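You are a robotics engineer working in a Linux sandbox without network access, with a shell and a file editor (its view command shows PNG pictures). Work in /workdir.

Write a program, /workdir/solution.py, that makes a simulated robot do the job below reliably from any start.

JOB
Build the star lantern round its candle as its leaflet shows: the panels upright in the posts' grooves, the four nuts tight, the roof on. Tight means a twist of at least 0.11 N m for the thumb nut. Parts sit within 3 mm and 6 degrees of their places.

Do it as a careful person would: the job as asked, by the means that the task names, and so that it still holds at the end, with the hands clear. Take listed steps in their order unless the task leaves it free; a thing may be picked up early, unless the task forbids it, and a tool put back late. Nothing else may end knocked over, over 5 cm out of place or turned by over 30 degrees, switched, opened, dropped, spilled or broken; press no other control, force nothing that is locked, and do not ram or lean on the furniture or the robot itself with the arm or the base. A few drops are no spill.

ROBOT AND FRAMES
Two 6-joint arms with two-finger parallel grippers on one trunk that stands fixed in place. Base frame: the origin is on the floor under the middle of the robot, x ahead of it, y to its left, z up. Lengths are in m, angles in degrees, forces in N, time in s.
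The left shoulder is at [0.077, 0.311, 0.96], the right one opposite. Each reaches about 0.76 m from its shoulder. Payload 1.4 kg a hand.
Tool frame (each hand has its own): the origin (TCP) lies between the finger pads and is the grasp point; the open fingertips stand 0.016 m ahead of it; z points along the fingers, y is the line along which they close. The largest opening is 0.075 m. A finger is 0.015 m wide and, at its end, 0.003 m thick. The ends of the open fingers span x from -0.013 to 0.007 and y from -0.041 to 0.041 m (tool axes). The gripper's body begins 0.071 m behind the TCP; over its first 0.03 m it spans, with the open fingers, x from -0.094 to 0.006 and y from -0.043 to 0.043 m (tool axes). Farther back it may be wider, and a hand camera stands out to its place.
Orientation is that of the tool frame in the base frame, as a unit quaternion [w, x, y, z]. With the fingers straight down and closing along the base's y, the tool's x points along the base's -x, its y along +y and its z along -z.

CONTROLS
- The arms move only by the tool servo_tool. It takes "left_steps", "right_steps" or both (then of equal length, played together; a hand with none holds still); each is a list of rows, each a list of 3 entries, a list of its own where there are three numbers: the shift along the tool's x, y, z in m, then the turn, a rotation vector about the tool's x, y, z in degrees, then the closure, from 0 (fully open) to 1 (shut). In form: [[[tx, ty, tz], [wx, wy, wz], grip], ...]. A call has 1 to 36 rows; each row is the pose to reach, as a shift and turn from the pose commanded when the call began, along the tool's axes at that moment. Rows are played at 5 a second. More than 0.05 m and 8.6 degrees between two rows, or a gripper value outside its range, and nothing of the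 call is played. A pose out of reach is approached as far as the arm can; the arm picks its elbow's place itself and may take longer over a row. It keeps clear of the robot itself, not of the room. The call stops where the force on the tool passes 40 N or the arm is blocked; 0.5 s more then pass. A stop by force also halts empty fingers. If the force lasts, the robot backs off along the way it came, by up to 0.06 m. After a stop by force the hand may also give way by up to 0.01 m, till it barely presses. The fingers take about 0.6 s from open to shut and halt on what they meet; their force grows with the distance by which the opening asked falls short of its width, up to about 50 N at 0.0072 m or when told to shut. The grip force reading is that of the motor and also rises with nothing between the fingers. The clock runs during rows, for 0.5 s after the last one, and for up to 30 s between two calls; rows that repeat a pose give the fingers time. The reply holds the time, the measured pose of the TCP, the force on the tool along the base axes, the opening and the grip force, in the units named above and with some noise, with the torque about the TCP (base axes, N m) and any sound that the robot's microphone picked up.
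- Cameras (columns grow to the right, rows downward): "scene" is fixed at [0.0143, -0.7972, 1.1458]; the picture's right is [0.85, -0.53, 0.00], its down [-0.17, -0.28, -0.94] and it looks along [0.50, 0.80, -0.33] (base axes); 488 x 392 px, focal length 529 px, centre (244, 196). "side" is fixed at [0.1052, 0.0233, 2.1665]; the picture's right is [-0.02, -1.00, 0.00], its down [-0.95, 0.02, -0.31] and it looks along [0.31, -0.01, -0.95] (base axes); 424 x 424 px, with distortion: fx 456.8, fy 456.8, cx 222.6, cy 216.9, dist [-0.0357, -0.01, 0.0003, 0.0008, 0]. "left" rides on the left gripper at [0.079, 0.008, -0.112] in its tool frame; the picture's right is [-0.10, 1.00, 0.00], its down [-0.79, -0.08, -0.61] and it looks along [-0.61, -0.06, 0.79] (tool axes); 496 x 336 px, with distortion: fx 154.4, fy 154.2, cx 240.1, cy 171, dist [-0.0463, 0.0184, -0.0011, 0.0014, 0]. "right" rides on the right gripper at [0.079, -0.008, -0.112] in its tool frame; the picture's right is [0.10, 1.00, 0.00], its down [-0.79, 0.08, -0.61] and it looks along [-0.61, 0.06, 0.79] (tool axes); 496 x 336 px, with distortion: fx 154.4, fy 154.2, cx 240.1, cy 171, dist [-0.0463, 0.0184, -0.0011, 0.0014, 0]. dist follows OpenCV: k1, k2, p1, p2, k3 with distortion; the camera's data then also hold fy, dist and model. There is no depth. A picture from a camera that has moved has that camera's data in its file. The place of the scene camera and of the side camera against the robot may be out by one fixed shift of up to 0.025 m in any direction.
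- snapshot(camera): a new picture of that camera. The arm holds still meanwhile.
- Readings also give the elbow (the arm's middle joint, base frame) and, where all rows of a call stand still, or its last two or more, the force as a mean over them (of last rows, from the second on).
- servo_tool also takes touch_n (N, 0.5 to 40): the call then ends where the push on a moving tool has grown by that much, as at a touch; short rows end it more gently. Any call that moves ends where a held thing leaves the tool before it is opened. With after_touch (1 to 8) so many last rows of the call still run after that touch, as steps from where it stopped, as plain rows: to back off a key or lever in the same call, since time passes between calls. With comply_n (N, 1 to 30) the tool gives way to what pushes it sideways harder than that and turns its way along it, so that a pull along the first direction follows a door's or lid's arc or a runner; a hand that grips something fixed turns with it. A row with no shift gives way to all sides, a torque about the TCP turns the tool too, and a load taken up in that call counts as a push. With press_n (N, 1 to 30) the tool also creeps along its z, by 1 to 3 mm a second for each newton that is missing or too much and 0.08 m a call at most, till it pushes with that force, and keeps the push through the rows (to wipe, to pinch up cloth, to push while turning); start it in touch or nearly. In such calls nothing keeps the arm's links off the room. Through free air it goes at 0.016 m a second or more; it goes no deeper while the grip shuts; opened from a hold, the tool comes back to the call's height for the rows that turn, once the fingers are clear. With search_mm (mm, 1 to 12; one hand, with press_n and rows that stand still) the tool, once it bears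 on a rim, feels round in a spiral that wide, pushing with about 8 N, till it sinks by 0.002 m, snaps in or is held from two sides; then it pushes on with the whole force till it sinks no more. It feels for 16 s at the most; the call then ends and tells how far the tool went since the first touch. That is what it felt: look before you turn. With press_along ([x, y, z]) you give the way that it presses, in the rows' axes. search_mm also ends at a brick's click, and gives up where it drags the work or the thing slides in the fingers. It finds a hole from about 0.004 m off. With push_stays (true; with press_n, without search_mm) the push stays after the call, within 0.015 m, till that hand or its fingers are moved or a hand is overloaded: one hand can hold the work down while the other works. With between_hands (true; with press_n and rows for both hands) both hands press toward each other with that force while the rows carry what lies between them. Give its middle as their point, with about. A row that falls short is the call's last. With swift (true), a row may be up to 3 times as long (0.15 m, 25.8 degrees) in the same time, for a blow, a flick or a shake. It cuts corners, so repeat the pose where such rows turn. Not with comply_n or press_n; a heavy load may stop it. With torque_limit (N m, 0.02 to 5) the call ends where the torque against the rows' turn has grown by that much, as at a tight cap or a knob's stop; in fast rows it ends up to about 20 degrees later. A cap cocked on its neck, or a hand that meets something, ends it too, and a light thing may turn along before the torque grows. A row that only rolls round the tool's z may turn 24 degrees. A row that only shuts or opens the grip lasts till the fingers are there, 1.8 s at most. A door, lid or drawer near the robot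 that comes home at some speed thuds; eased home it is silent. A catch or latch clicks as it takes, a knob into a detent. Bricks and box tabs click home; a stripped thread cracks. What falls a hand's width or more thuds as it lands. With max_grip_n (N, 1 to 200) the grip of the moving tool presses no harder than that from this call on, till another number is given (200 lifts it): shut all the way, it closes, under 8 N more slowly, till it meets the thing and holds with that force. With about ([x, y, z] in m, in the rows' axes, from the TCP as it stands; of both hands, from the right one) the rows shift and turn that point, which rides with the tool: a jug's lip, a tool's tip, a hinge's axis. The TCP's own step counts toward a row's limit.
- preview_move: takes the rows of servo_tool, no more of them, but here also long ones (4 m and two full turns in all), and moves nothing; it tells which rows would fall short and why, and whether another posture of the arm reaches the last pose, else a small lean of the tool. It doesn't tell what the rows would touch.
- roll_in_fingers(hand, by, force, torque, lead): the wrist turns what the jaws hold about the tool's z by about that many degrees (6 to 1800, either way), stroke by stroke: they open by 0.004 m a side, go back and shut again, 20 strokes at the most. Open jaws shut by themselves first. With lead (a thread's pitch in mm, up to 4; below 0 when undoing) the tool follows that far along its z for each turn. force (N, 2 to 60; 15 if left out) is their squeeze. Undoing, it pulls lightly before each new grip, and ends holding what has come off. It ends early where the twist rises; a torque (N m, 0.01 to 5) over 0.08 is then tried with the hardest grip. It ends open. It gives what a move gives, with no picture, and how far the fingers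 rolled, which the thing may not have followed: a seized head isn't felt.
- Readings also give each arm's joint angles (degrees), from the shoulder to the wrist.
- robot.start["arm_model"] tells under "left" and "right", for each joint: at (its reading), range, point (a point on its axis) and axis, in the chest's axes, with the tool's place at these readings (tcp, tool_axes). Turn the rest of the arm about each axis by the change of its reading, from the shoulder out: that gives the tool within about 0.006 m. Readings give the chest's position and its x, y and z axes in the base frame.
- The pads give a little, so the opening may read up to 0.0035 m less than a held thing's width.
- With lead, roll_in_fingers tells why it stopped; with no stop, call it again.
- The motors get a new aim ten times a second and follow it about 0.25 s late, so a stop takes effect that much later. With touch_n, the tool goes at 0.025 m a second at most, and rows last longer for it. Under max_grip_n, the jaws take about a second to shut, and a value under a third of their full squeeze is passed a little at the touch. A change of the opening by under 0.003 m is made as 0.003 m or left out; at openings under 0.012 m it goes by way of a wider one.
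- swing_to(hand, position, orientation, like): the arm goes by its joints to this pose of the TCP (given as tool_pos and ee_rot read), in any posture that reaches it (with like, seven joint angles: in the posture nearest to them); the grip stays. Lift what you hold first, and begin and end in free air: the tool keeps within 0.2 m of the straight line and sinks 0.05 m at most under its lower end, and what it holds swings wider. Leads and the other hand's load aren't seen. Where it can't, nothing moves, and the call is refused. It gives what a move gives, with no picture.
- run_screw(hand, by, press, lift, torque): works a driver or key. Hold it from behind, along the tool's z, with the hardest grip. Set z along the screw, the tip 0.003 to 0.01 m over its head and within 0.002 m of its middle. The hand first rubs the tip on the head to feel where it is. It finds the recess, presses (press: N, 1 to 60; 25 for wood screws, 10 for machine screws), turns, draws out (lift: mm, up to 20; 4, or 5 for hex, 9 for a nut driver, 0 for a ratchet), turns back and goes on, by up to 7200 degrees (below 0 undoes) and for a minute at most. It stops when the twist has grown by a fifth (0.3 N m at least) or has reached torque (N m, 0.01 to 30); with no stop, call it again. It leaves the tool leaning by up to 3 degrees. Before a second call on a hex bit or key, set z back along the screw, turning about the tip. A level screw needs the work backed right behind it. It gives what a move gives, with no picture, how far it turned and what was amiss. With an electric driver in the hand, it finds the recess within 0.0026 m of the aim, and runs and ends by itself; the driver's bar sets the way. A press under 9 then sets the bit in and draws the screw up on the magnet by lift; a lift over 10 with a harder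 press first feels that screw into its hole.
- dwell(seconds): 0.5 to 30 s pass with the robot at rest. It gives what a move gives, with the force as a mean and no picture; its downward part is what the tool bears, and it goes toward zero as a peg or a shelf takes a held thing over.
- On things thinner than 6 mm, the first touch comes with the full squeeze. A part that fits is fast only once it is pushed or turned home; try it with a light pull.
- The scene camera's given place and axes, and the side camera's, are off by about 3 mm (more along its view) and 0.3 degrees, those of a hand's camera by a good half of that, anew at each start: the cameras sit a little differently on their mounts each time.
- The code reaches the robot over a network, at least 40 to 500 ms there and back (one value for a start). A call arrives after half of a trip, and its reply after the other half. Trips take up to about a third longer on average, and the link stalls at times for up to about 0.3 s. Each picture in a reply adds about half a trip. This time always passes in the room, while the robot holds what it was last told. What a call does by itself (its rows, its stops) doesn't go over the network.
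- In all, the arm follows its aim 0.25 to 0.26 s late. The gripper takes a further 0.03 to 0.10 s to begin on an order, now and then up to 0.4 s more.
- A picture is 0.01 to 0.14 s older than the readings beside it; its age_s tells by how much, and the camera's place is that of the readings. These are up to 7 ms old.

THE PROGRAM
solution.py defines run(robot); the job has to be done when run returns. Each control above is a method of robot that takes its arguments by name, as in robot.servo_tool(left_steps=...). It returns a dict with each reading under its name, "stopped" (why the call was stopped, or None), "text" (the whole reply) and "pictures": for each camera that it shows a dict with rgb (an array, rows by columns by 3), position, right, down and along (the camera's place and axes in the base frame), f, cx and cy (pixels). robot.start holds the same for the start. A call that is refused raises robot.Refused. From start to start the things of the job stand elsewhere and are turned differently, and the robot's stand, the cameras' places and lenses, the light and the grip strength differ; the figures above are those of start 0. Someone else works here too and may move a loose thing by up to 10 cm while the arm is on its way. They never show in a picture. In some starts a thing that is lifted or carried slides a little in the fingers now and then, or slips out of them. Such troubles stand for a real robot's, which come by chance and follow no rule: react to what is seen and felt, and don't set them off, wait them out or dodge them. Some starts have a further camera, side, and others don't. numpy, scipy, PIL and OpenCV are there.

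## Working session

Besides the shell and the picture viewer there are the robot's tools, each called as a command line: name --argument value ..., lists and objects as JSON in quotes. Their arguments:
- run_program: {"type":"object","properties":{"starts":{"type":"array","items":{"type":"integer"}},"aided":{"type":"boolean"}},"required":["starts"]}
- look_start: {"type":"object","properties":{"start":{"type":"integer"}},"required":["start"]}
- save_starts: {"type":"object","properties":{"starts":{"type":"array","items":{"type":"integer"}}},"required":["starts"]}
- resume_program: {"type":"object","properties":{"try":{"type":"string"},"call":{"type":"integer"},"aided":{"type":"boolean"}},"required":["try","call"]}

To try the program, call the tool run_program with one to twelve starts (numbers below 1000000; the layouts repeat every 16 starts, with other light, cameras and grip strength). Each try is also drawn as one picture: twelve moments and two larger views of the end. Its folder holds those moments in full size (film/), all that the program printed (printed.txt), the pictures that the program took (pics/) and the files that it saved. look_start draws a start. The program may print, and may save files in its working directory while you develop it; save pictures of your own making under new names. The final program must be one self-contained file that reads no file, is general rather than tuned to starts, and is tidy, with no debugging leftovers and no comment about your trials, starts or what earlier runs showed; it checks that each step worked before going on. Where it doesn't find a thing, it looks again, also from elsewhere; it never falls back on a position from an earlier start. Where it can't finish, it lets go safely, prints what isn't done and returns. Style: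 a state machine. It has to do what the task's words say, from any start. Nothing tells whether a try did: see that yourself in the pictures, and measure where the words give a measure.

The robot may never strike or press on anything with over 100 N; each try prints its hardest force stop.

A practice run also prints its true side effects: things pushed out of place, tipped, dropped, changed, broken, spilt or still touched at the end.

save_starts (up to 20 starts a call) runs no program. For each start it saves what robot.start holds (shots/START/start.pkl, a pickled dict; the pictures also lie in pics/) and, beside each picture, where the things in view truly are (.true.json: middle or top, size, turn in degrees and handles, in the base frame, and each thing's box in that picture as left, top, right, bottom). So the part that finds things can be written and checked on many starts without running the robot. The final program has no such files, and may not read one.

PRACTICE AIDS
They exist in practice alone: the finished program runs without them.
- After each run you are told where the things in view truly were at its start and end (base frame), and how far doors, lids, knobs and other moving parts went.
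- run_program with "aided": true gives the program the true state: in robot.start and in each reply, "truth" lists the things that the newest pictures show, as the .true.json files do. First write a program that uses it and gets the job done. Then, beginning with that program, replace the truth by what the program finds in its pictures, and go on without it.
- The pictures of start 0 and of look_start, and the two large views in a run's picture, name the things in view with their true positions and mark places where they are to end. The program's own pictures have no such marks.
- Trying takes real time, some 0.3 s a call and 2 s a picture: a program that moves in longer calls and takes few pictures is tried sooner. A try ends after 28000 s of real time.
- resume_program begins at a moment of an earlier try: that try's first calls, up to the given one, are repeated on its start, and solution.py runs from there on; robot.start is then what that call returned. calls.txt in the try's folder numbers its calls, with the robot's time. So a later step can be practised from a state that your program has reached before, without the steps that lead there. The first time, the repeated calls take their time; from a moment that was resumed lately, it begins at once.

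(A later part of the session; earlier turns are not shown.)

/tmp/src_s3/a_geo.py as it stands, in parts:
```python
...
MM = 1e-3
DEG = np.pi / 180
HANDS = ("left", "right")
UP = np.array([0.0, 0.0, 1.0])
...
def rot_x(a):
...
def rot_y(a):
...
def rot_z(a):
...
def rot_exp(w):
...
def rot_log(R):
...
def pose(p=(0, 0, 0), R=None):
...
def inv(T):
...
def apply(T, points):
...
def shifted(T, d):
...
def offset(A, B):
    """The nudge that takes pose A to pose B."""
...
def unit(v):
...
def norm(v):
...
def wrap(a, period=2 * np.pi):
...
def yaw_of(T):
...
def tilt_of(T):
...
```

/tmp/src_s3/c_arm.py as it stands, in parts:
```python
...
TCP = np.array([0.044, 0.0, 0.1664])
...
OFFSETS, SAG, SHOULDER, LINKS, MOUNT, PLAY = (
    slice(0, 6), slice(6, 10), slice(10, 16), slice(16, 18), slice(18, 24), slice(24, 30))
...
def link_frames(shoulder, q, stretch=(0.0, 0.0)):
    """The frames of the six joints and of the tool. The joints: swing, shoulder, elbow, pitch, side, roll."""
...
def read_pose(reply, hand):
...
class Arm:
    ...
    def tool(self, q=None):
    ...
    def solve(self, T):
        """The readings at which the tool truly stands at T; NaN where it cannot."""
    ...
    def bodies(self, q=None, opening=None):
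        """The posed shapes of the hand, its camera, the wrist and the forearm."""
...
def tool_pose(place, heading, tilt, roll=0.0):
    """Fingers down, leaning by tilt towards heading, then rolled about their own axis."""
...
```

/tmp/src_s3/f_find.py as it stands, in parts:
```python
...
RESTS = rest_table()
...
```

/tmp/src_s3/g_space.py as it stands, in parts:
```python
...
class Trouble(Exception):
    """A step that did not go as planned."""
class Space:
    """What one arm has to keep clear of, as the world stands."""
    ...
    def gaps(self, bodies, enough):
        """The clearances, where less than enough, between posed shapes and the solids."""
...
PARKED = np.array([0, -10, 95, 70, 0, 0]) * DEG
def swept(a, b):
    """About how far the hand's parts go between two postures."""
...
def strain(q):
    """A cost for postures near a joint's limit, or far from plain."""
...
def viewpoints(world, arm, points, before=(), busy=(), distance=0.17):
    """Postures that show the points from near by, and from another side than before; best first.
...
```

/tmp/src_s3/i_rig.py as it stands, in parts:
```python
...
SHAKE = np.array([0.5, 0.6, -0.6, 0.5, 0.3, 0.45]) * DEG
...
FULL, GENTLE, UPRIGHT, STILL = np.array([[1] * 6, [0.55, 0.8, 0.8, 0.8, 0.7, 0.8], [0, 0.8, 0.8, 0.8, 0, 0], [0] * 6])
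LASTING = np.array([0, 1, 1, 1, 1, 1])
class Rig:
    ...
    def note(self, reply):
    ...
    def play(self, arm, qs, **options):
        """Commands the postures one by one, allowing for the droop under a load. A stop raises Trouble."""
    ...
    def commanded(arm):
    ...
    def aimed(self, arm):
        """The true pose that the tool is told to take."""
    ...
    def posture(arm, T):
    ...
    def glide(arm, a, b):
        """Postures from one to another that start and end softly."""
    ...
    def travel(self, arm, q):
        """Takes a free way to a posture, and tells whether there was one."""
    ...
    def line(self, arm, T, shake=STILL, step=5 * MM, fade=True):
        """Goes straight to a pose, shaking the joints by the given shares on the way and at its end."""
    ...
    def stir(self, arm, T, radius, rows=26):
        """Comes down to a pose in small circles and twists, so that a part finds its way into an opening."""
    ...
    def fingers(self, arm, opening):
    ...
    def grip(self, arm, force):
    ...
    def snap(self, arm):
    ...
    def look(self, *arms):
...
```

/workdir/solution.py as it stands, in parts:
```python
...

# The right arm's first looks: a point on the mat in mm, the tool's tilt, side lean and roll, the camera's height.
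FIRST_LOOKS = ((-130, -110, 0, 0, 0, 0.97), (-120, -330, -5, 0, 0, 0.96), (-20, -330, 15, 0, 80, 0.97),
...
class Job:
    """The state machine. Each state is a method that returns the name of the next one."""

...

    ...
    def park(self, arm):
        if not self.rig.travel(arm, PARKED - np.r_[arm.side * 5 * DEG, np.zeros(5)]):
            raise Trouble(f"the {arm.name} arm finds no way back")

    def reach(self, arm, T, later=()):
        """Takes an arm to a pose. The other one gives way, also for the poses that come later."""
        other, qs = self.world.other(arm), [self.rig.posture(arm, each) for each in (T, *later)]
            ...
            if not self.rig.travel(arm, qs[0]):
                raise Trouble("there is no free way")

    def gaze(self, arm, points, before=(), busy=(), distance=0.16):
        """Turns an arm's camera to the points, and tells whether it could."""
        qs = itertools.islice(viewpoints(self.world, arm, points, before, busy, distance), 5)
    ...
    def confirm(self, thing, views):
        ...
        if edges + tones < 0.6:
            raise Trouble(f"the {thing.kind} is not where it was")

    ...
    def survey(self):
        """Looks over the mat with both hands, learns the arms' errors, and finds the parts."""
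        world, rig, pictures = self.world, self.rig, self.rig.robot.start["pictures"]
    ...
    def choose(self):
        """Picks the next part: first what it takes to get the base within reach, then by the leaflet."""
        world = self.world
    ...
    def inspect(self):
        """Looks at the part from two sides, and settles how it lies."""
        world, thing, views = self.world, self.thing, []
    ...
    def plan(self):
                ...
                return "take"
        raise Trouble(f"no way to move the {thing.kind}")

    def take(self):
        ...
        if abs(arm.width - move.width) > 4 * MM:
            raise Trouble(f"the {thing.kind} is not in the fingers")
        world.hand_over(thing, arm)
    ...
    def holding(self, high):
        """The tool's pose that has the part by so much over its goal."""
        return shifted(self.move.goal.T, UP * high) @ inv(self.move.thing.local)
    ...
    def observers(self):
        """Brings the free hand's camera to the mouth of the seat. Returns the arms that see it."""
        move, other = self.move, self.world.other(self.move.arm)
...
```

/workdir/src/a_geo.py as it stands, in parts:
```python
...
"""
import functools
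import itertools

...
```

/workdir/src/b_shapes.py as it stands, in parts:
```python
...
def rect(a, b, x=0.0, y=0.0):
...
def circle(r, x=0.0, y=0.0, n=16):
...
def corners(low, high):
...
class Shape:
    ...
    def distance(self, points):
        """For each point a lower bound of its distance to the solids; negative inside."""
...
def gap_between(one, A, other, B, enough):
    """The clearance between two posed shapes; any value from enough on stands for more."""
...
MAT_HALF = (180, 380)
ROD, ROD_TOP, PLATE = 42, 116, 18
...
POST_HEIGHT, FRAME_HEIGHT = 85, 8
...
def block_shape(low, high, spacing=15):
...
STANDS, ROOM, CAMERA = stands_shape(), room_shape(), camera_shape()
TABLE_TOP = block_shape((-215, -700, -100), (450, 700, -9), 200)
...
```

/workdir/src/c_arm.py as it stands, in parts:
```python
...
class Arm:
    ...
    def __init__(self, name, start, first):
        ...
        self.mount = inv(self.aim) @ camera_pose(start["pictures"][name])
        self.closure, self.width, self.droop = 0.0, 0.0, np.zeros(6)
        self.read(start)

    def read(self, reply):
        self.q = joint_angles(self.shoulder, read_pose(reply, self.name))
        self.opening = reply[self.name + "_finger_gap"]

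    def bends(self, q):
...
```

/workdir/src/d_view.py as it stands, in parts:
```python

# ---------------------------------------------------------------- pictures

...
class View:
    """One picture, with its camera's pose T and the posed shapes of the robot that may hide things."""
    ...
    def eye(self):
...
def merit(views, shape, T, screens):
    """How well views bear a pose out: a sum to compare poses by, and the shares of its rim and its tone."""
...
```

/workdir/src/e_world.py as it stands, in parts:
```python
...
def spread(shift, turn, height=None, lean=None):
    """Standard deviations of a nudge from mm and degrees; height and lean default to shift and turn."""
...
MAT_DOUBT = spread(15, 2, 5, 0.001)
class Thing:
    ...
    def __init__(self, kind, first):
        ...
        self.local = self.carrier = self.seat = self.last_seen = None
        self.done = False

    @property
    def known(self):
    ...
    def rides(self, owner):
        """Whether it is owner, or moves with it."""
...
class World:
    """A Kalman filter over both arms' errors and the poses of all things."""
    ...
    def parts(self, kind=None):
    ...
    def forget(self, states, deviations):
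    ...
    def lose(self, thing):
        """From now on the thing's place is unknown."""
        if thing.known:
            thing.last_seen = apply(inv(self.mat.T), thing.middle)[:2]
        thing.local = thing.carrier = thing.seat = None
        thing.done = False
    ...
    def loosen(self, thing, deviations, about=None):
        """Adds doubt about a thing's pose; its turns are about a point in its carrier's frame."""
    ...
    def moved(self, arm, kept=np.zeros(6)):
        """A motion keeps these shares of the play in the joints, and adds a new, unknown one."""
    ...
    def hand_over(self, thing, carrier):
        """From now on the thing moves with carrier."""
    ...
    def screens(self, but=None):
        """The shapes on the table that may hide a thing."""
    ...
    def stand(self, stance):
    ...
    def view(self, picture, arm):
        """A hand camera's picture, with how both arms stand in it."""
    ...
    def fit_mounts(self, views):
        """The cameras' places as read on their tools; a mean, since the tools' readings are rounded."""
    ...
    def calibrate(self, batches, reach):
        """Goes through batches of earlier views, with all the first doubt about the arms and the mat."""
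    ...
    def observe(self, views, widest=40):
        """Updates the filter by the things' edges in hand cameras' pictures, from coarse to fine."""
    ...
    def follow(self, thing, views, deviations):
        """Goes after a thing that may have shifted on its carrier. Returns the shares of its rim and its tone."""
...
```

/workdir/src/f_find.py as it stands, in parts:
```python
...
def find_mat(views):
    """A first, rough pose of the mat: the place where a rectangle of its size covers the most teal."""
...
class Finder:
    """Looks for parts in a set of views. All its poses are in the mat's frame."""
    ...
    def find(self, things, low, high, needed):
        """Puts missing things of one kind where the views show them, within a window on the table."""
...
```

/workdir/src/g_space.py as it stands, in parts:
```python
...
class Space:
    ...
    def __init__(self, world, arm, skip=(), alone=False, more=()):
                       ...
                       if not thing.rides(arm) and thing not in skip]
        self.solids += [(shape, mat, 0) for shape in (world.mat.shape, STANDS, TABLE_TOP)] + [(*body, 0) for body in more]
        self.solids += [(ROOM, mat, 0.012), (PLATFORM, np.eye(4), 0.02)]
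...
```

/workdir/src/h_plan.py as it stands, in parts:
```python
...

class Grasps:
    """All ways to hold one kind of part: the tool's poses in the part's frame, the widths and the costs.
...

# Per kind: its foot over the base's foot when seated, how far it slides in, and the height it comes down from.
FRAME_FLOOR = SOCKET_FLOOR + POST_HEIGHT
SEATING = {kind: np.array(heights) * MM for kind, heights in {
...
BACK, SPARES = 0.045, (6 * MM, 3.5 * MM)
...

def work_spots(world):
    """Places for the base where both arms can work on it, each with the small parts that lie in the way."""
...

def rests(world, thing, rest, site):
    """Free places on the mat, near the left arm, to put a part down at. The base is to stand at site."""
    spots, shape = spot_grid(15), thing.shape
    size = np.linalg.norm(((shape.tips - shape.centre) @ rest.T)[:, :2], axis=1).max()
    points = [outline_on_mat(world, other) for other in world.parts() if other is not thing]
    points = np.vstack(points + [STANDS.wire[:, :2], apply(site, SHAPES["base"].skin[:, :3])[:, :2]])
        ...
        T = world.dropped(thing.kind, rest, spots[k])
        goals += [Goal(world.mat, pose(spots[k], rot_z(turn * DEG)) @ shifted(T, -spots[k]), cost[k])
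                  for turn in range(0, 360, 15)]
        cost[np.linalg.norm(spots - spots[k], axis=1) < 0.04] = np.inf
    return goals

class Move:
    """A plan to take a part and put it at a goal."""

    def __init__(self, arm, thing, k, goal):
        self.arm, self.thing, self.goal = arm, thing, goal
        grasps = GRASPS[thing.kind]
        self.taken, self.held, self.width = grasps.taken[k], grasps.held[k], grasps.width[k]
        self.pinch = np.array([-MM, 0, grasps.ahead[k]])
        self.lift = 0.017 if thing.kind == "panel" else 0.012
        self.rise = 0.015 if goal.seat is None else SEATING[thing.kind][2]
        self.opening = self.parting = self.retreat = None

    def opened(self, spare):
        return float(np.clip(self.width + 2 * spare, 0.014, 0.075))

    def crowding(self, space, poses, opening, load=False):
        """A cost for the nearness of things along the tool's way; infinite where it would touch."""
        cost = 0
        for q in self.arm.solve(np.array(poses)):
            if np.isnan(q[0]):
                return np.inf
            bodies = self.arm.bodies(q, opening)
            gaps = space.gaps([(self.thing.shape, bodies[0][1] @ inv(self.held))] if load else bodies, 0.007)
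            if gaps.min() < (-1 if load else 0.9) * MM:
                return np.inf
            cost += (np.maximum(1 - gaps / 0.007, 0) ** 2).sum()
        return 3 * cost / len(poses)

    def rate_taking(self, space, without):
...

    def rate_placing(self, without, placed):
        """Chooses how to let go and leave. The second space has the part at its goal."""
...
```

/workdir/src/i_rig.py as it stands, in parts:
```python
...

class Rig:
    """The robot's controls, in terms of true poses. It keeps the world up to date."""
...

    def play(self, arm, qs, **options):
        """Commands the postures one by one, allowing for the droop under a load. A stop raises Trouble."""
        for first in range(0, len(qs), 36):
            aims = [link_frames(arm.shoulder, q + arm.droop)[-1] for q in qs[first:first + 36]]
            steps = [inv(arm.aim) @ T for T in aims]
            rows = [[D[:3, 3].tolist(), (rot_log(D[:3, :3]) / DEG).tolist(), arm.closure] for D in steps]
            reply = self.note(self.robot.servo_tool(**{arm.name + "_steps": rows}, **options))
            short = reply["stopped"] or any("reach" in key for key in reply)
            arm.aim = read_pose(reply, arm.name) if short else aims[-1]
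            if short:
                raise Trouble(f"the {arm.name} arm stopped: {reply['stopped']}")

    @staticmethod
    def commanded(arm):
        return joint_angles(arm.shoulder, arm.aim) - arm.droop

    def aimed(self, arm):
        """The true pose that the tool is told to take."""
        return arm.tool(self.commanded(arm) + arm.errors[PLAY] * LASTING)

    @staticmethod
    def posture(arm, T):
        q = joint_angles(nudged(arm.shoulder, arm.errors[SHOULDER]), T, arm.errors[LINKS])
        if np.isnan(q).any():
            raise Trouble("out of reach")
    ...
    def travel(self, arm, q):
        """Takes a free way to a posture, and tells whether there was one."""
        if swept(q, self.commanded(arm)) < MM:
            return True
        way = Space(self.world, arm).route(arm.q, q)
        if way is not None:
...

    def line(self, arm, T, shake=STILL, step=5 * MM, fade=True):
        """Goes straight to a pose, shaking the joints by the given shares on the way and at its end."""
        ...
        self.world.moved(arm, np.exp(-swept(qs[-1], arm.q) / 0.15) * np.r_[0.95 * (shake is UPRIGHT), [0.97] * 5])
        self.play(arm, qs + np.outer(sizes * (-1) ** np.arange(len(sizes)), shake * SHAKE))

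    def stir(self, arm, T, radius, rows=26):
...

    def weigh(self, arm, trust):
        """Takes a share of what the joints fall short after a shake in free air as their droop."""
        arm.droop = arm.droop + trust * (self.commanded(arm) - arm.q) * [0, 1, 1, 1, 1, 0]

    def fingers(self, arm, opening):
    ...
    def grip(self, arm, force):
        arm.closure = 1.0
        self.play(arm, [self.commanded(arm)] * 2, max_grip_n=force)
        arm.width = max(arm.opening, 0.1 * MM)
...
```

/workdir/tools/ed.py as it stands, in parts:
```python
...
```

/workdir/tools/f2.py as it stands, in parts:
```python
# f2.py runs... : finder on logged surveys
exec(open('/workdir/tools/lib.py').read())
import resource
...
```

```bash
cd /workdir; cat > /tmp/e3.py <<'E'
import sys;sys.path.insert(0,'/workdir/tools')
from ed import *
sub('c',("        self.closure, self.width, self.droop = 0.0, 0.0, np.zeros(6)\n","        self.closure, self.width, self.droop, self.adrift = 0.0, 0.0, np.zeros(6), False\n"),
('''        self.opening = reply[self.name + "_finger_gap"]
''','''        self.opening, self.joints = reply[self.name + "_finger_gap"], reply[self.name + "_joint angles"]

    @property
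    def holds(self):
        """Whether the fingers still stand on what they took."""
        return self.width > 0 and self.opening > max(0.4 * self.width, self.width - 5 * MM)
'''))
sub('g',("for shape in (world.mat.shape, STANDS, TABLE_TOP)] + [(*body, 0) for body in more]","for shape in (world.mat.shape, STANDS, TABLE_TOP, *world.veils)]\n        self.solids += [(*body, 0) for body in more]"))
cut('h','class Grasps:','# Per kind: its foot','''def hold(point, turns, width, ahead, cost=0, slants=(0,), tilts=range(-180, 180, 6)):
    """Ways to pinch a point of a part, in mm and degrees.

    The closing line turns about the part's axis, the fingers tilt about that line and may meet
    the part at a slant. The point lies so far ahead of the TCP.
    """
    rows = []
    for turn, tilt, slant in itertools.product(turns, tilts, slants):
        held = pose(np.array(point) * MM, rot_z(turn * DEG) @ rot_y((180 - tilt) * DEG))
        back = pose((MM, 0, -ahead * MM))
        rows.append((held @ pose(R=rot_x(slant * DEG)) @ back, held @ back, width * MM,
                     cost + min((tilt / 30) ** 2, 3) + (slant / 5) ** 2, ahead * MM, tilt))
    return rows


class Grasps:
    """All ways to hold one kind of part: the tool's poses in the part's frame, the widths and the costs."""

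    def __init__(self, *holds):
        self.taken, self.held, self.width, self.cost, self.ahead, self.tilt = map(np.array, zip(*sum(holds, [])))


ROUND, SQUARE = range(0, 360, 10), range(0, 360, 90)
GRASPS = {
    "base": Grasps(*(hold((x, y, 99), range(0, 360, 20), 4, 3, tilts=range(-60, 61, 10)) for x, y in rect(ROD, ROD))),
    "cup": Grasps(hold((0, 0, 13), ROUND, 39.6, 11), hold((0, 0, 8), ROUND, 39.6, 11, 1)),
    "candle": Grasps(hold((0, 0, 32), ROUND, 34, 7), hold((0, 0, 22), ROUND, 34, 7, 1)),
    "post": Grasps(hold((0, 0, 73), SQUARE, 19.8, 5), hold((0, 0, 73), SQUARE, 19.8, 10, 1),
                   hold((0, 0, 73), SQUARE, 19.8, 13, 2)),
    "panel": Grasps(hold((0, 0, 72), (0, 180), 4, 8, slants=range(-6, 7, 3)), hold((0, 0, 73), (90, 270), 72, 12, 3),
                    hold((0, 0, 70), (90, 270), 72, 19, 8, tilts=(-54, -45, -36, 36, 45, 54))),
    "frame": Grasps(*(hold(rot_z(turn * DEG) @ [x, 42.15, 4], (turn, turn + 180), 35.7, 8, abs(x) / 8)
                      for turn in SQUARE for x in (-10, 0, 10))),
    "nut": Grasps(hold((0, 0, 7), ROUND, 16.6, 11), hold((0, 0, 8), ROUND, 16.6, 13, 1)),
    "roof": Grasps(hold((0, 0, 38), ROUND, 16, 11))}

''')
cut('h','def work_spots','def rests','''def work_spot(world):
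    """A better place for the base, if there is one, and the small parts that lie in the way there."""
    others = [(thing, outline_on_mat(world, thing)) for thing in world.parts() if not thing.rides(world.base)]

    def rate(spots, R):
        left, right = spans(world, spots)
        cost = ((left - 0.375) / np.where(left > 0.375, 0.028, 0.05)) ** 2 + (np.maximum(right - 0.47, 0) / 0.045) ** 2
        cost[(np.abs(spots[:, :2]) + 0.06 * np.abs(R[0]).sum() > np.array(MAT_HALF) * MM + 3 * MM).any(1)] = np.inf
        fair, blocked = np.nonzero(cost < 20)[0], []
        cost[cost >= 20] = np.inf
        for thing, points in others + [(None, STANDS.wire[::3, :2])]:
            gap = np.ones(len(spots))
            gap[fair] = np.abs((points - spots[fair, None, :2]) @ R[:2, :2]).max(2).min(1) - 0.06
            if thing and thing.kind in ("cup", "candle", "nut", "roof"):
                cost += np.where(gap < 0.025, 2, np.maximum(1 - gap / 0.05, 0) * 2)
                blocked.append((thing, gap < 0.025))
            else:
                cost += np.where(gap < 0.015, 100, np.maximum(1 - gap / 0.07, 0) ** 2 * 8)
        k = cost.argmin()
        return Goal(world.mat, pose(spots[k], R), cost[k]), [thing for thing, near in blocked if near[k]]

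    here = rate(world.base.local[None, :3, 3], world.base.local[:3, :3])[0]
    best = min((rate(spot_grid(6), rot_z(yaw * DEG)) for yaw in range(-45, 45, 15)), key=lambda entry: entry[0].cost)
    return best if best[0].cost + 2.5 < here.cost else (None, [])


''')
sub('h',('''        goals += [Goal(world.mat, pose(spots[k], rot_z(turn * DEG)) @ shifted(T, -spots[k]), cost[k])
                  for turn in range(0, 360, 15)]
''','''        outward = unit(spots[k] - apply(inv(world.mat.T), world.arms[0].shoulder[:3, 3]) * [1, 1, 0])
        for turn in range(0, 360, 15):
            local = pose(spots[k], rot_z(turn * DEG)) @ shifted(T, -spots[k])
            goals.append(Goal(world.mat, local, cost[k] + 8 * (local[:3, 2] @ outward) ** 2))
'''),('''    """Free places on the mat, near the left arm, to put a part down at. The base is to stand at site."""''',
'''    """Free places on the mat, near the left arm, to put a part down at. The base is to stand at site.

    A part that lies is easiest to stand up when it lies across the arm's way.
    """'''))
cut('h','class Move:','    def opened(','''class Move:
    """A plan to take a part and put it at a goal.

    The part is lifted by lift and comes down from rise. It slides into its seat from the height entry,
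    and is let go at the height stop.
    """

    def __init__(self, world, arm, thing, k, goal):
        self.world, self.arm, self.thing, self.goal = world, arm, thing, goal
        grasps = GRASPS[thing.kind]
        self.taken, self.held, self.width = grasps.taken[k], grasps.held[k], grasps.width[k]
        self.pinch = np.array([-MM, 0, grasps.ahead[k]])
        self.source = Goal(world.mat, inv(world.mat.T) @ thing.T)
        self.racked = thing.kind == "panel" and thing.T[2, 2] > 0.9
        self.lift = 0.018 if self.racked else 0.012
        on_base = apply(inv(world.base.T) @ thing.T, thing.shape.tips)
        if thing is not world.base and (np.abs(on_base[:, :2]).max(1) < 0.062).any():
            self.lift = max(self.lift, (ROD_TOP + 8) * MM - on_base[:, 2].min())
        self.entry, self.rise = (0, 0.015) if goal.seat is None else SEATING[thing.kind][1:]
        self.stop, self.opening, self.parting, self.retreat = 0.0, None, None, None

    def turn_back(self):
        """From now on the goal is the place that the part came from."""
        self.goal, self.parting, self.stop = self.source, self.opening, 0.0
        self.entry, self.rise = 13 * MM * self.racked, self.lift + 5 * MM
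        self.retreat = -BACK * (self.goal.T @ self.held)[:3, 2]

''')
cut('h','    def rate_placing(',None,'''    def rate_placing(self, without):
        """Chooses where and how to let go, and how to leave."""
        kind, seated = self.thing.kind, self.goal.seat is not None
        self.parting = self.opened(3 * MM)
        if kind == "panel" and seated and self.width > 0.05:
            fingertips = apply(self.held, corners((-5 * MM, 0, 0.016), (7 * MM, 0, 0.016)))
            self.stop = (ROD_TOP + 3 - PLATE) * MM - fingertips[:, 2].min()
        T = shifted(self.goal.T @ self.held, UP * self.stop)
        way = [shifted(T, UP * high) for high in np.linspace(0, self.rise - self.stop, int(self.rise / 0.016) + 2)]
        cost = self.crowding(without, way, self.width)
        if not seated and np.isfinite(cost):
            cost += self.crowding(without, way[-1:], self.width, load=True)
        if np.isinf(cost):
            return cost
        placed = Space(self.world, self.arm, [self.thing], alone=True, more=[(self.thing.shape, self.goal.T)])
        far = 0.1 if kind in ("cup", "candle") and seated else 0.04
        ways = [-T[:3, 2] * far, UP * far]
        costs = [self.crowding(placed, [shifted(T, d * part) for part in np.linspace(0, 1, 6)], self.parting) for d in ways]
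        self.retreat = ways[int(np.argmin(costs))]
        return cost + min(costs)


TURNING_STRAIN = 1.2


def turning_cost(arm, poses):
    """For each of the tool's poses, a cost for how little of a half turn about its axis is in reach."""
    turns = np.array([pose(R=rot_z(turn * DEG)) for turn in range(20, 201, 30)])
    return len(turns) - np.cumprod(strain(arm.solve(poses[..., None, :, :] @ turns)) < TURNING_STRAIN, -1).sum(-1)


def plan_move(world, thing, goals):
    """The cheapest Move by which either arm takes a part to one of the goals, or None."""
    grasps, options = GRASPS[thing.kind], []
    ends, extras = np.array([goal.T for goal in goals]), np.array([goal.cost for goal in goals])
    sample = Move(world, None, thing, 0, goals[0])
    screwing = thing.kind == "nut" and goals[0].seat is not None

    def effort(arm, poses, high):
        raised, backed = poses.copy(), poses.copy()
        raised[..., 2, 3] += high
        backed[..., :3, 3] -= BACK * poses[..., :3, 2]
        cost = strain(arm.solve(np.array([poses, raised, backed]))).max(0)
        return np.where(poses[..., 2, 2] < -0.2, cost + 1.5 * (1 + poses[..., 2, 2]), np.nan)

    for arm in world.arms:
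        first = grasps.cost + effort(arm, thing.T @ grasps.taken, sample.lift)
        if screwing:
            first[grasps.tilt != 0] = np.nan
        for k in np.argsort(first)[:min(np.isfinite(first).sum(), 400)]:
            places = ends @ grasps.held[k]
            total = first[k] + effort(arm, places, sample.rise) + extras + (turning_cost(arm, places) if screwing else 0)
            options += [(total[j], arm, k, j) for j in np.nonzero(np.isfinite(total))[0]]
    spaces = {arm: (Space(world, arm, alone=True), Space(world, arm, [thing], alone=True)) for arm in world.arms}
    least, best, takings, placings = np.inf, None, {}, {}
    for cost, arm, k, j in sorted(options, key=lambda option: option[0]):
        if cost + 1 > least or len(takings) + len(placings) > (300 if best else 1500):
            break
        if (arm, k) not in takings:
            move = Move(world, arm, thing, k, goals[j])
            takings[arm, k] = move.rate_taking(*spaces[arm]), move.opening
        if np.isinf(takings[arm, k][0]):
            continue
        place = arm, (ends[j] @ grasps.held[k] / MM).round().astype(int).tobytes(), grasps.width[k]
        if place not in placings:
            placings[place] = Move(world, arm, thing, k, goals[j]).rate_placing(spaces[arm][1])
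        if cost + takings[arm, k][0] + placings[place] < least:
            least, best = cost + takings[arm, k][0] + placings[place], Move(world, arm, thing, k, goals[j])
            best.opening = takings[arm, k][1]
    if best:
        best.rate_placing(spaces[best.arm][1])
    return best


def plan_press(world, thing, point, depth):
    """An arm, and its tool's pose, whose shut fingers touch a point of a part and can push it down; or None."""
    options = []
    for arm, tilt, roll in itertools.product(world.arms, (0, 12, 24), range(-90, 91, 30)):
        heading = np.arctan2(*(point - arm.shoulder[:3, 3])[1::-1])
        T = tool_pose(point, heading, tilt * DEG, roll * DEG) @ pose((-MM, 0, -0.016))
        qs = arm.solve(np.array([shifted(T, UP * high) for high in (-depth, 0, 0.03)]))
        if not np.isnan(qs).any():
            options.append((strain(qs).max() + tilt / 10, arm, T, qs))
    for _, arm, T, qs in sorted(options, key=lambda option: option[0]):
        space = Space(world, arm, [thing], alone=True)
        if all(space.gaps(arm.bodies(q, 0), 3 * MM).min() > 2 * MM for q in qs):
            return arm, T
    return None
''')
cut('i','    def play(','    @staticmethod\n    def commanded','''    def play(self, arm, qs, **options):
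        """Commands the postures one by one, allowing for the droop under a load."""
        for first in range(0, len(qs), 36):
            aims = [link_frames(arm.shoulder, q + arm.droop)[-1] for q in qs[first:first + 36]]
            steps = [inv(arm.aim) @ T for T in aims]
            rows = [[D[:3, 3].tolist(), (rot_log(D[:3, :3]) / DEG).tolist(), arm.closure] for D in steps]
            reply = self.note(self.robot.servo_tool(**{arm.name + "_steps": rows}, **options))
            arm.aim = aims[-1]
            if reply["stopped"] or any("reach" in key for key in reply):
                arm.aim, arm.adrift = read_pose(reply, arm.name), True
                raise Stopped(reply["stopped"] or f"the {arm.name} arm fell short")
            if arm.width and not arm.holds:
                raise Trouble(f"the {arm.name} hand is empty")

    def steady(self, arm):
        """After a stop, the pose that the arm is told to keep is not known exactly. This sets it anew."""
        if arm.adrift:
            x, y, z, w = Rotation.from_matrix(arm.aim[:3, :3]).as_quat()
            with contextlib.suppress(self.robot.Refused):
                reply = self.robot.swing_to(hand=arm.name, position=arm.aim[:3, 3].tolist(),
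                                            orientation=[w, x, y, z], like=list(arm.joints))
                arm.adrift = bool(self.note(reply)["stopped"])

''')
sub('i',('''        if swept(q, self.commanded(arm)) < MM:
            return True
''','''        self.steady(arm)
        if swept(q, self.commanded(arm)) < MM:
            return True
'''),("def line(self, arm, T, shake=STILL, step=5 * MM, fade=True):","def line(self, arm, T, shake=STILL, step=5 * MM, fade=True, **options):"),
("shake * SHAKE))\n","shake * SHAKE), **options)\n"),
('''    def weigh(self''','''    def turn(self, arm, path, start, end, step, **options):
        """Follows a path of poses, given by an angle, with a soft start and end."""
        u = np.linspace(0, 1, int(1.5 * abs(end - start) / step) + 3)[1:]
        qs = [self.posture(arm, path(angle)) for angle in start + u * u * (3 - 2 * u) * (end - start)]
        sizes = np.r_[np.ones(len(qs) - 1), 0.7, 0.45, 0.25, 0]
        self.world.moved(arm)
        self.play(arm, qs + qs[-1:] * 3 + np.outer(sizes * (-1) ** np.arange(len(sizes)), GENTLE * SHAKE),
                  swift=True, **options)

    def weigh(self'''),
("        arm.droop = arm.droop + trust * (self.commanded(arm) - arm.q) * [0, 1, 1, 1, 1, 0]","        droop = arm.droop + trust * (self.commanded(arm) - arm.q) * [0, 1, 1, 1, 1, 0]\n        arm.droop = np.clip(droop, -1.3 * DEG, 1.3 * DEG)"),
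('''        arm.closure = 1.0
''','''        arm.closure, arm.width = 1.0, 0.0
'''),
('''class Rig:''','''class Stopped(Trouble):
    """The robot ended a motion before its last row."""


class Rig:'''))
sub('a',("import functools\n","import collections\nimport contextlib\nimport functools\n"))
E
python /tmp/e3.py
cat > src/j_job.py <<'E'


# ---------------------------------------------------------------- the job

STEPS = ("cup", "candle", "post", "panel", "frame", "nut", "roof")
SQUEEZE = {"base": 200, "cup": 15, "candle": 15, "post": 25, "panel": 25, "frame": 40, "nut": 15, "roof": 20}
PRESS_SPOTS = {"candle": [(11, 0, 40)], "panel": [(0, 0, 80)], "roof": [(0, 0, 44)],
               "frame": [(x, y, FRAME_HEIGHT) for x, y in circle(ROD, n=4)]}
NUT_TRAVEL = SEATING["nut"][0] - (FRAME_FLOOR + FRAME_HEIGHT) * MM
TABLE_WINDOW = np.array([(-0.212, -0.56), (0.18, 0.56)])
MOST_SETBACKS, MOST_PLANS = 8, 10

# How a part may creep or slide between the pads, and how it may be pushed about where it lies.
CREEP = np.r_[np.array([1, 0.05, 1]) * MM, np.array([0.1, 2, 0.05]) * DEG]
SLIDE = np.r_[np.array([5, 0.1, 5]) * MM, np.array([0.3, 8, 0.2]) * DEG]
PUSH = spread(5, 6, 0.1, 0.1)

# The right arm's first looks: a point on the mat in mm, the tool's tilt, side lean and roll, the camera's height.
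FIRST_LOOKS = ((-130, -110, 0, 0, 0, 0.97), (-120, -330, -5, 0, 0, 0.96), (-20, -330, 15, 0, 80, 0.97),
               (40, -260, 20, 0, 0, 0.96), (-20, -200, 15, 0, -80, 0.96), (40, -40, 20, 0, 0, 0.96),
               (-60, -20, 10, 15, 50, 0.95), (-100, -200, 10, -15, -40, 0.95))
SEARCH_SPOTS = np.array([(x, y) for y in (440, -440, 260, -260, 90, -90) for x in (90, -110)]) * MM


def landmarks(shape, T):
    return apply(T, shape.tips[::max(len(shape.tips) // 8, 1)])


class Job:
    """The state machine. Each state is a method that returns the name of the next one."""

    def __init__(self, robot):
        self.world = World(robot.start)
        self.rig = Rig(robot, self.world)
        self.thing = self.move = self.site = None
        self.setbacks, self.plans, self.pressed = collections.Counter(), collections.Counter(), set()
        self.in_the_way, self.quitting = [], False
        self.turned = 0.0

    def step(self, state):
        """Runs one state. A setback leads to recover, and too many of them to the end."""
        try:
            return getattr(self, state)()
        except (Trouble, self.rig.robot.Refused) as trouble:
            print(f"setback in {state}: {trouble}")
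        if self.quitting:
            return {"finish": None, "let_go": "finish"}.get(state, "let_go")
        self.setbacks[self.thing] += 1
        self.quitting = self.setbacks[self.thing] > MOST_SETBACKS
        return "survey" if state == "survey" and not self.quitting else "recover"

    # ---- moving about and looking

    def park(self, arm):
        if not self.rig.travel(arm, PARKED - np.r_[arm.side * 5 * DEG, np.zeros(5)]):
            raise Trouble(f"the {arm.name} arm finds no way back")

    def reach(self, arm, T, later=()):
        """Takes an arm to a pose. The other one gives way, also for the poses that come later."""
        other, qs = self.world.other(arm), [self.rig.posture(arm, each) for each in (T, *later)]
        near = any(gap_between(*body, *part, 0.04) < 0.04 for q in qs for body in arm.bodies(q) for part in other.bodies())
        if near or not self.rig.travel(arm, qs[0]):
            self.park(other)
            if not self.rig.travel(arm, qs[0]):
                raise Trouble("there is no free way")

    def gaze(self, arm, points, before=(), busy=(), distance=0.16):
        """Turns an arm's camera to the points, and tells whether it could."""
        qs = itertools.islice(viewpoints(self.world, arm, points, before, busy, distance), 5)
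        return any(self.rig.travel(arm, q) for q in qs)

    def views_of(self, points, count, distance):
        """Pictures of the points from so many sides, taken by the nearer empty hand."""
        middle, views = np.mean(points, axis=0), []
        arm = min(self.world.arms, key=lambda arm: norm(arm.shoulder[:3, 3] - middle) + bool(arm.width))
        other = self.world.other(arm)
        if min(shape.distance(apply(inv(T), points)).min() for shape, T in other.bodies()) < 0.13:
            self.park(other)
        for _ in range(count):
            if self.gaze(arm, points, [view.eye for view in views], distance=distance):
                views += self.rig.look(arm)
            else:
                self.park(other)
        return views

    def confirm(self, thing, views):
        """Makes sure that a part is where it was, or near there."""
        edges, tones = self.world.follow(thing, views, PUSH)
        if edges + tones < 0.6:
            self.world.lose(thing)
            raise Trouble(f"the {thing.kind} is not where it was")

    def watch(self, *eyes):
        """Looks, and follows the held part if it has slid in the fingers."""
        views = self.rig.look(*eyes)
        self.world.follow(self.thing, views, SLIDE)
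        return views

    def seek(self, thing):
        """Looks for a missing part round where it was last seen, then all over the table."""
        world, spots, views, before = self.world, list(SEARCH_SPOTS), [], thing.last_seen
        if before is not None:
            place = apply(before, thing.shape.centre)[:2]
            spots = [np.clip(place, *TABLE_WINDOW)] + sorted(spots, key=lambda spot: norm(spot - place))
        thing.searches += 1
        world.veils = [block_shape((-215, -560, -9), (180, 560, thing.shape.high[2] / MM), 200)]
        try:
            for spot in spots:
                points = apply(world.mat.T, np.c_[spot + np.array(circle(0.05, n=6)), np.full(6, 0.02)])
                views = views[-6:] + self.views_of(points, 2 if views else 3, 0.19)
                window = np.clip([spot - 0.15, spot + 0.15], *TABLE_WINDOW)
                Finder(world, views).find([thing], *window, max(1.0 - 0.1 * thing.searches, 0.7))
                if thing.known:
                    break
            else:
                raise Trouble(f"a {thing.kind} is nowhere to be seen")
        finally:
            world.veils = []
        if thing is world.base and before is not None:
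            quarters = np.round(wrap(yaw_of(before) - yaw_of(thing.local)) / (np.pi / 2))
            thing.local = thing.local @ pose(R=rot_z(quarters * np.pi / 2))

    def sight_in_seat(self, views, lowest, highest):
        """Looks for the part between two heights over its seat, and tells whether it is there."""
        world, thing, goal = self.world, self.thing, self.move.goal
        poses = [shifted(goal.T, UP * high) for high in np.arange(lowest, highest, 1.5 * MM)]
        merits = [merit(views, thing.shape, T, world.screens(thing)) for T in poses]
        best = max(range(len(poses)), key=lambda k: merits[k][0] * (1 if k else 1.1))
        if merits[best][1] < 0.12 or sum(merits[best][1:]) < 0.65:
            return False
        world.put(thing, poses[best], spread(0.7, 2, 1, 1.5))
        world.hand_over(thing, goal.carrier)
        thing.seat = goal.seat
        world.observe(views, 3)
        return True

    # ---- states: finding and choosing

    def orient(self):
        """Finds the mat in the first pictures, or else from where the hands park."""
        world, rig, pictures = self.world, self.rig, self.rig.robot.start["pictures"]
        views = [world.view(pictures[arm.name], arm) for arm in world.arms]
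        views += [View(picture) for name, picture in pictures.items() if name not in HANDS]
        for swing in (0, 15, -15, None):
            T = find_mat(views)
            if T is not None:
                world.put(world.mat, T, MAT_DOUBT)
                return "survey"
            for arm in world.arms * (swing is not None):
                rig.play(arm, rig.glide(arm, arm.q, PARKED + np.array([swing, 0, 0, -25, 0, 0]) * DEG))
                views.append(rig.snap(arm))
        print("not done: everything, since the mat is nowhere to be seen")
        return None

    def survey(self):
        """Looks over the mat with both hands, learns the arms' errors, and finds the parts."""
        world, rig = self.world, self.rig
        views = [rig.snap(arm) for arm in world.arms]
        self.park(world.arms[0])
        for arm in world.arms[::-1]:
            for x, y, tilt, side, roll, height in FIRST_LOOKS:
                point = apply(world.mat.T, np.array([x, -arm.side * y, 0]) * MM)
                heading = np.arctan2(*(point - arm.shoulder[:3, 3])[1::-1])
                for more in range(0, 40, 5):
                    R = (rot_z(heading) @ rot_y(np.pi - (tilt + more) * DEG)
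                         @ rot_x(-arm.side * side * DEG) @ rot_z(-arm.side * roll * DEG))
                    ray, mount = R @ [-0.3, 0, 0.95], R @ arm.mount[:3, 3]
                    q = arm.solve(pose(point - (point[2] - mount[2] - height) / ray[2] * ray - mount, R))
                    if not np.isnan(q[0]) and Space(world, arm).gap(q, 0.03) > 0.029 and rig.travel(arm, q):
                        views.append(rig.snap(arm))
                        break
            self.park(arm)
        world.fit_mounts(views)
        world.calibrate([views], 40)
        world.calibrate([[view] for view in views], 4)
        large = ("panel", "frame", "roof", "base")
        for kinds in (large, ("post", "candle", "cup", "nut") + large):
            for kind in kinds:
                missing = [thing for thing in world.things if thing.kind == kind and not thing.known]
                if missing:
                    Finder(world, views[2:]).find(missing, *TABLE_WINDOW, 0.9)
            world.calibrate([views], 6)
            world.calibrate([[view] for view in views], 4)
        return "choose"

    def choose(self):
        """Picks the next part: first what it takes to get the base within reach, then by the leaflet."""
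        world, self.move = self.world, None
        undone = [thing for thing in world.things[1:] if thing is not world.base and not thing.done]
        if self.quitting or not undone:
            return "finish"
        for self.thing in [world.base] + undone:
            if self.thing.local is None and (self.thing is world.base or not self.thing.searches):
                return "search"
        self.site, self.in_the_way = None, []
        if not any(post.done for post in world.parts("post")) and self.plans[world.base] < 3:
            self.site, self.in_the_way = work_spot(world)
        if self.site:
            self.thing = (self.in_the_way + [world.base])[0]
        else:
            kind = min((thing.kind for thing in undone), key=STEPS.index)
            self.thing = min((thing for thing in undone if thing.kind == kind), key=lambda thing: (
                not thing.known, thing.known and norm(thing.middle - world.arms[0].shoulder[:3, 3]) + self.setbacks[thing] // 2))
        return "inspect" if self.thing.known else "search"

    def search(self):
        self.seek(self.thing)
        return "choose"

    def inspect(self):
        """Looks at the part from two sides, and settles how it lies."""
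        world, thing = self.world, self.thing
        views = self.views_of(landmarks(thing.shape, thing.T), 2, 0.14)
        if thing.kind in ("post", "cup", "nut"):
            world.lose(thing)
            middle = apply(thing.last_seen, thing.shape.centre)[:2]
            Finder(world, views).find([thing], middle - 0.02, middle + 0.02, 0.7)
            if not thing.known:
                raise Trouble(f"the {thing.kind} is not where it was")
        else:
            self.confirm(thing, views)
        return "plan"

    def plan(self):
        """Plans the way to a seat or, failing that, to a place from where there may be one."""
        world, thing = self.world, self.thing
        self.plans[thing] += 1
        if self.plans[thing] > MOST_PLANS:
            self.quitting = True
            return "finish"
        if thing is world.base:
            choices = [[Goal(world.mat, self.site.local @ pose(R=rot_z(k * np.pi / 2))) for k in range(4)]]
        else:
            choices = [] if thing in self.in_the_way else [seats(world, thing.kind)]
            choices += [rests(world, thing, rest, (self.site or world.base).local)
                        for rest, _ in RESTS[thing.kind][thing.kind == "panel":]]
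        for goals in choices:
            self.move = plan_move(world, thing, goals) if goals else None
            if self.move:
                return "take"
        raise Trouble(f"no way to move the {thing.kind}")

    # ---- states: moving a part

    def take(self):
        world, rig, move = self.world, self.rig, self.move
        arm, thing = move.arm, move.thing
        T = thing.T @ move.taken
        rig.fingers(arm, move.opening)
        self.reach(arm, shifted(T, -T[:3, 2] * BACK), [T])
        self.confirm(thing, rig.look(arm))
        if norm(thing.middle - apply(move.source.T, thing.shape.centre)) > 5 * MM:
            return "choose"
        move.begun = True
        if move.opening - move.width < 8 * MM:
            self.steer(arm, lambda: thing.T @ move.taken @ pose((0, 0, -0.018)), 0.6 * MM)
        self.steer(arm, lambda: thing.T @ move.taken, 1.5 * MM)
        rig.grip(arm, SQUEEZE[thing.kind])
        if abs(arm.width - move.width) > min(4 * MM, 0.6 * move.width):
            raise Trouble(f"the {thing.kind} is not in the fingers")
        world.hand_over(thing, arm)
        pinch = apply(thing.local, apply(move.held, move.pinch))
        turn = rot_log(move.held[:3, :3].T @ thing.local[:3, :3].T) * [1, 0, move.width < 0.05]
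        thing.local = pose(pinch * [1, 0, 1], rot_exp(turn)) @ shifted(thing.local, -pinch)
        world.forget(thing.states, np.zeros(6))
        world.loosen(thing, np.r_[np.array([1, 0.3, 1]) * MM, np.array([0.3, 3, 0.2 if move.width < 0.05 else 2]) * DEG], pinch)
        lifted = shifted(arm.tool(), UP * move.lift)
        rig.line(arm, shifted(lifted, 4 * MM * UP), step=4 * MM)
        for _ in range(3):
            rig.line(arm, lifted, UPRIGHT)
            rig.weigh(arm, 0.8)
            if arm.tool()[2, 3] > lifted[2, 3] - 3 * MM:
                self.watch(arm)
                return "carry"
        rig.line(arm, shifted(lifted, -UP * move.lift))
        world.lose(thing)
        raise Trouble(f"the {thing.kind} does not come up")

    def steer(self, arm, target, tolerance):
        """Brings the empty hand, by sight, to a pose that follows what it sees."""
        for _ in range(3):
            self.rig.line(arm, target(), GENTLE)
            self.rig.look(arm)
            if (np.abs((inv(target()) @ arm.tool())[:3, 3]) < [1.5 * MM, tolerance, 1.5 * MM]).all():
                return

    def holding(self, high):
        """The tool's pose that has the part by so much over its goal."""
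        return shifted(self.move.goal.T, UP * high) @ inv(self.thing.local)

    def height(self):
        return (self.thing.T - self.move.goal.T)[2, 3]

    def slid_too_far(self):
        """Whether the part has slid so far in the fingers that they would be in its way into the seat."""
        move = self.move
        slide = offset(inv(move.held), self.thing.local)
        if move.goal.seat is None or (norm(slide[:3]) < 4 * MM and norm(slide[3:]) < 6 * DEG):
            return False
        move.held = inv(self.thing.local)
        return np.isinf(move.rate_placing(Space(self.world, move.arm, [self.thing], alone=True)))

    def carry(self):
        move = self.move
        if self.slid_too_far():
            move.turn_back()
        self.reach(move.arm, self.holding(move.rise), [self.holding(move.stop)])
        return "align" if move.entry else "put"

    def put(self):
        """Sets the part down on the mat."""
        self.watch(self.move.arm)
        self.rig.line(self.move.arm, self.holding(-1 * MM), GENTLE, 3 * MM)
        return "release"

    def observers(self):
        """Brings the free hand's camera to the mouth of the seat. Returns the arms that see it."""
        move, other = self.move, self.world.other(self.move.arm)
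        foot = move.thing.shape.tips[move.thing.shape.tips[:, 2] < 2 * MM]
        points = apply(shifted(move.goal.T, UP * (move.entry + 4 * MM)), foot[::max(len(foot) // 6, 1)])
        busy = [body for high in (move.entry + 4 * MM, move.stop, move.rise)
                for body in move.arm.bodies(self.rig.posture(move.arm, self.holding(high)))]
        own = (self.holding(move.entry) @ move.arm.eye())[:3, 3]
        return [move.arm] + [other] * self.gaze(other, points, [own], busy, 0.14)

    def align(self):
        """Steers the part to just over the mouth of its seat, by sight."""
        world, rig, move = self.world, self.rig, self.move
        arm, thing, high = move.arm, move.thing, move.entry + 4 * MM
        move.eyes = self.observers()
        world.loosen(thing, CREEP, move.pinch)
        views = self.watch(*move.eyes)
        if move.goal.seat is not None and not any(panel.done for panel in world.parts("panel")):
            self.confirm(world.base, views)
        if self.slid_too_far():
            move.turn_back()
            return "carry"
        if move.rise > move.entry + 30 * MM:
            rig.line(arm, self.holding(move.entry + 20 * MM), step=7 * MM)
            self.watch(*move.eyes)
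        shake, tolerance = FULL, (0.6 if thing.kind in ("panel", "nut", "frame") else 0.9) * MM
        for attempt in range(6):
            T = self.holding(high)
            if shake is UPRIGHT:
                q = np.where(UPRIGHT > 0, rig.posture(arm, T), rig.commanded(arm))
                T = arm.tool(q + arm.errors[PLAY] * LASTING)
            rig.line(arm, T, shake)
            rig.weigh(arm, 1 / (attempt + 2))
            self.watch(*move.eyes)
            miss = offset(shifted(move.goal.T, UP * high), thing.T)
            ahead, aside = (rot_z(-arm.q[0]) @ miss[:3])[:2]
            shake = UPRIGHT if abs(aside) < 0.8 * tolerance and norm(miss[3:]) < 0.8 * DEG else FULL
            if shake is UPRIGHT and np.hypot(ahead, aside) < tolerance * (1 + attempt / 4):
                break
        if norm(miss[:2]) > 2.5 * MM:
            raise Trouble(f"the {thing.kind} does not come to rest over its seat")
        return "thread" if thing.kind == "nut" else "insert"

    def sink(self, low, radii, slack):
        """Lets the part down to a height over its seat: straight, or in circles of the radii in mm."""
        rig, arm = self.rig, self.move.arm
        for attempt, radius in enumerate(radii):
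            high, seated = self.height(), self.holding(0)
            if radius is None:
                rig.line(arm, shifted(seated, UP * low), GENTLE, 4 * MM, fade=low < 0)
            elif radius == 0:
                rig.line(arm, shifted(rig.aimed(arm), UP * (low - high)), UPRIGHT)
            else:
                if high - (rig.aimed(arm) - seated)[2, 3] > 2 * MM:
                    rig.line(arm, shifted(seated, UP * (high + 3 * MM)))
                rig.stir(arm, shifted(seated, UP * max(low, high - 9 * MM)), radius * MM)
            if attempt in (1, len(radii) - 1) and self.height() > max(low, 0) + slack:
                self.watch(*self.move.eyes)
            if self.height() < max(low, 0) + slack:
                return
        raise Trouble(f"the {self.thing.kind} does not go in")

    def insert(self):
        """Slides the part into its seat, and makes sure by the depth that it went in."""
        world, move, kind = self.world, self.move, self.thing.kind
        if move.entry > 10 * MM:
            self.sink(move.entry - 6 * MM, (0, 0.8, 1.2, 1.6, 2.2) if kind == "panel" else (1.0, 1.5, 2.2), 3.3 * MM)
            last = max(move.stop, 7 * MM)
            for low in np.linspace(move.entry - 6 * MM, last, int(max(move.entry - last - 7 * MM, 0) / 0.035 + 1.99))[1:]:
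                self.sink(low, (None, 1.2), 7 * MM)
        if not move.stop:
            self.sink(-2.5 * MM, (1.2, 1.6, 2.2, 1.6) if kind in ("post", "cup", "roof") else (None, 1.2, 2.0), 1.5 * MM)
        world.loosen(world.base, spread(1, 1, 0, 0))
        world.loosen(self.thing, CREEP, move.pinch)
        self.watch(*move.eyes)
        return "release"

    def open_hand(self):
        move = self.move
        if self.thing.held:
            self.world.hand_over(self.thing, move.goal.carrier)
        if move.arm.width:
            move.arm.droop, move.arm.width = np.zeros(6), 0.0
            self.rig.play(move.arm, [move.arm.q])
        self.rig.fingers(move.arm, move.parting)
        self.rig.steady(move.arm)

    def release(self):
        """Lets go and draws back. A panel that was held by its edges slides down the last part of its grooves."""
        world, rig, move = self.world, self.rig, self.move
        arm, thing = move.arm, move.thing
        self.open_hand()
        thing.seat = move.goal.seat
        world.loosen(thing, spread(1, 2, 1, 2))
        rig.line(arm, shifted(rig.aimed(arm), move.retreat), step=7 * MM)
        if move.stop:
            world.lose(thing)
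        views = rig.look(*world.arms)
        if move.stop and not self.sight_in_seat(views, 0, move.stop + 8 * MM):
            raise Trouble(f"the {thing.kind} is not in its seat")
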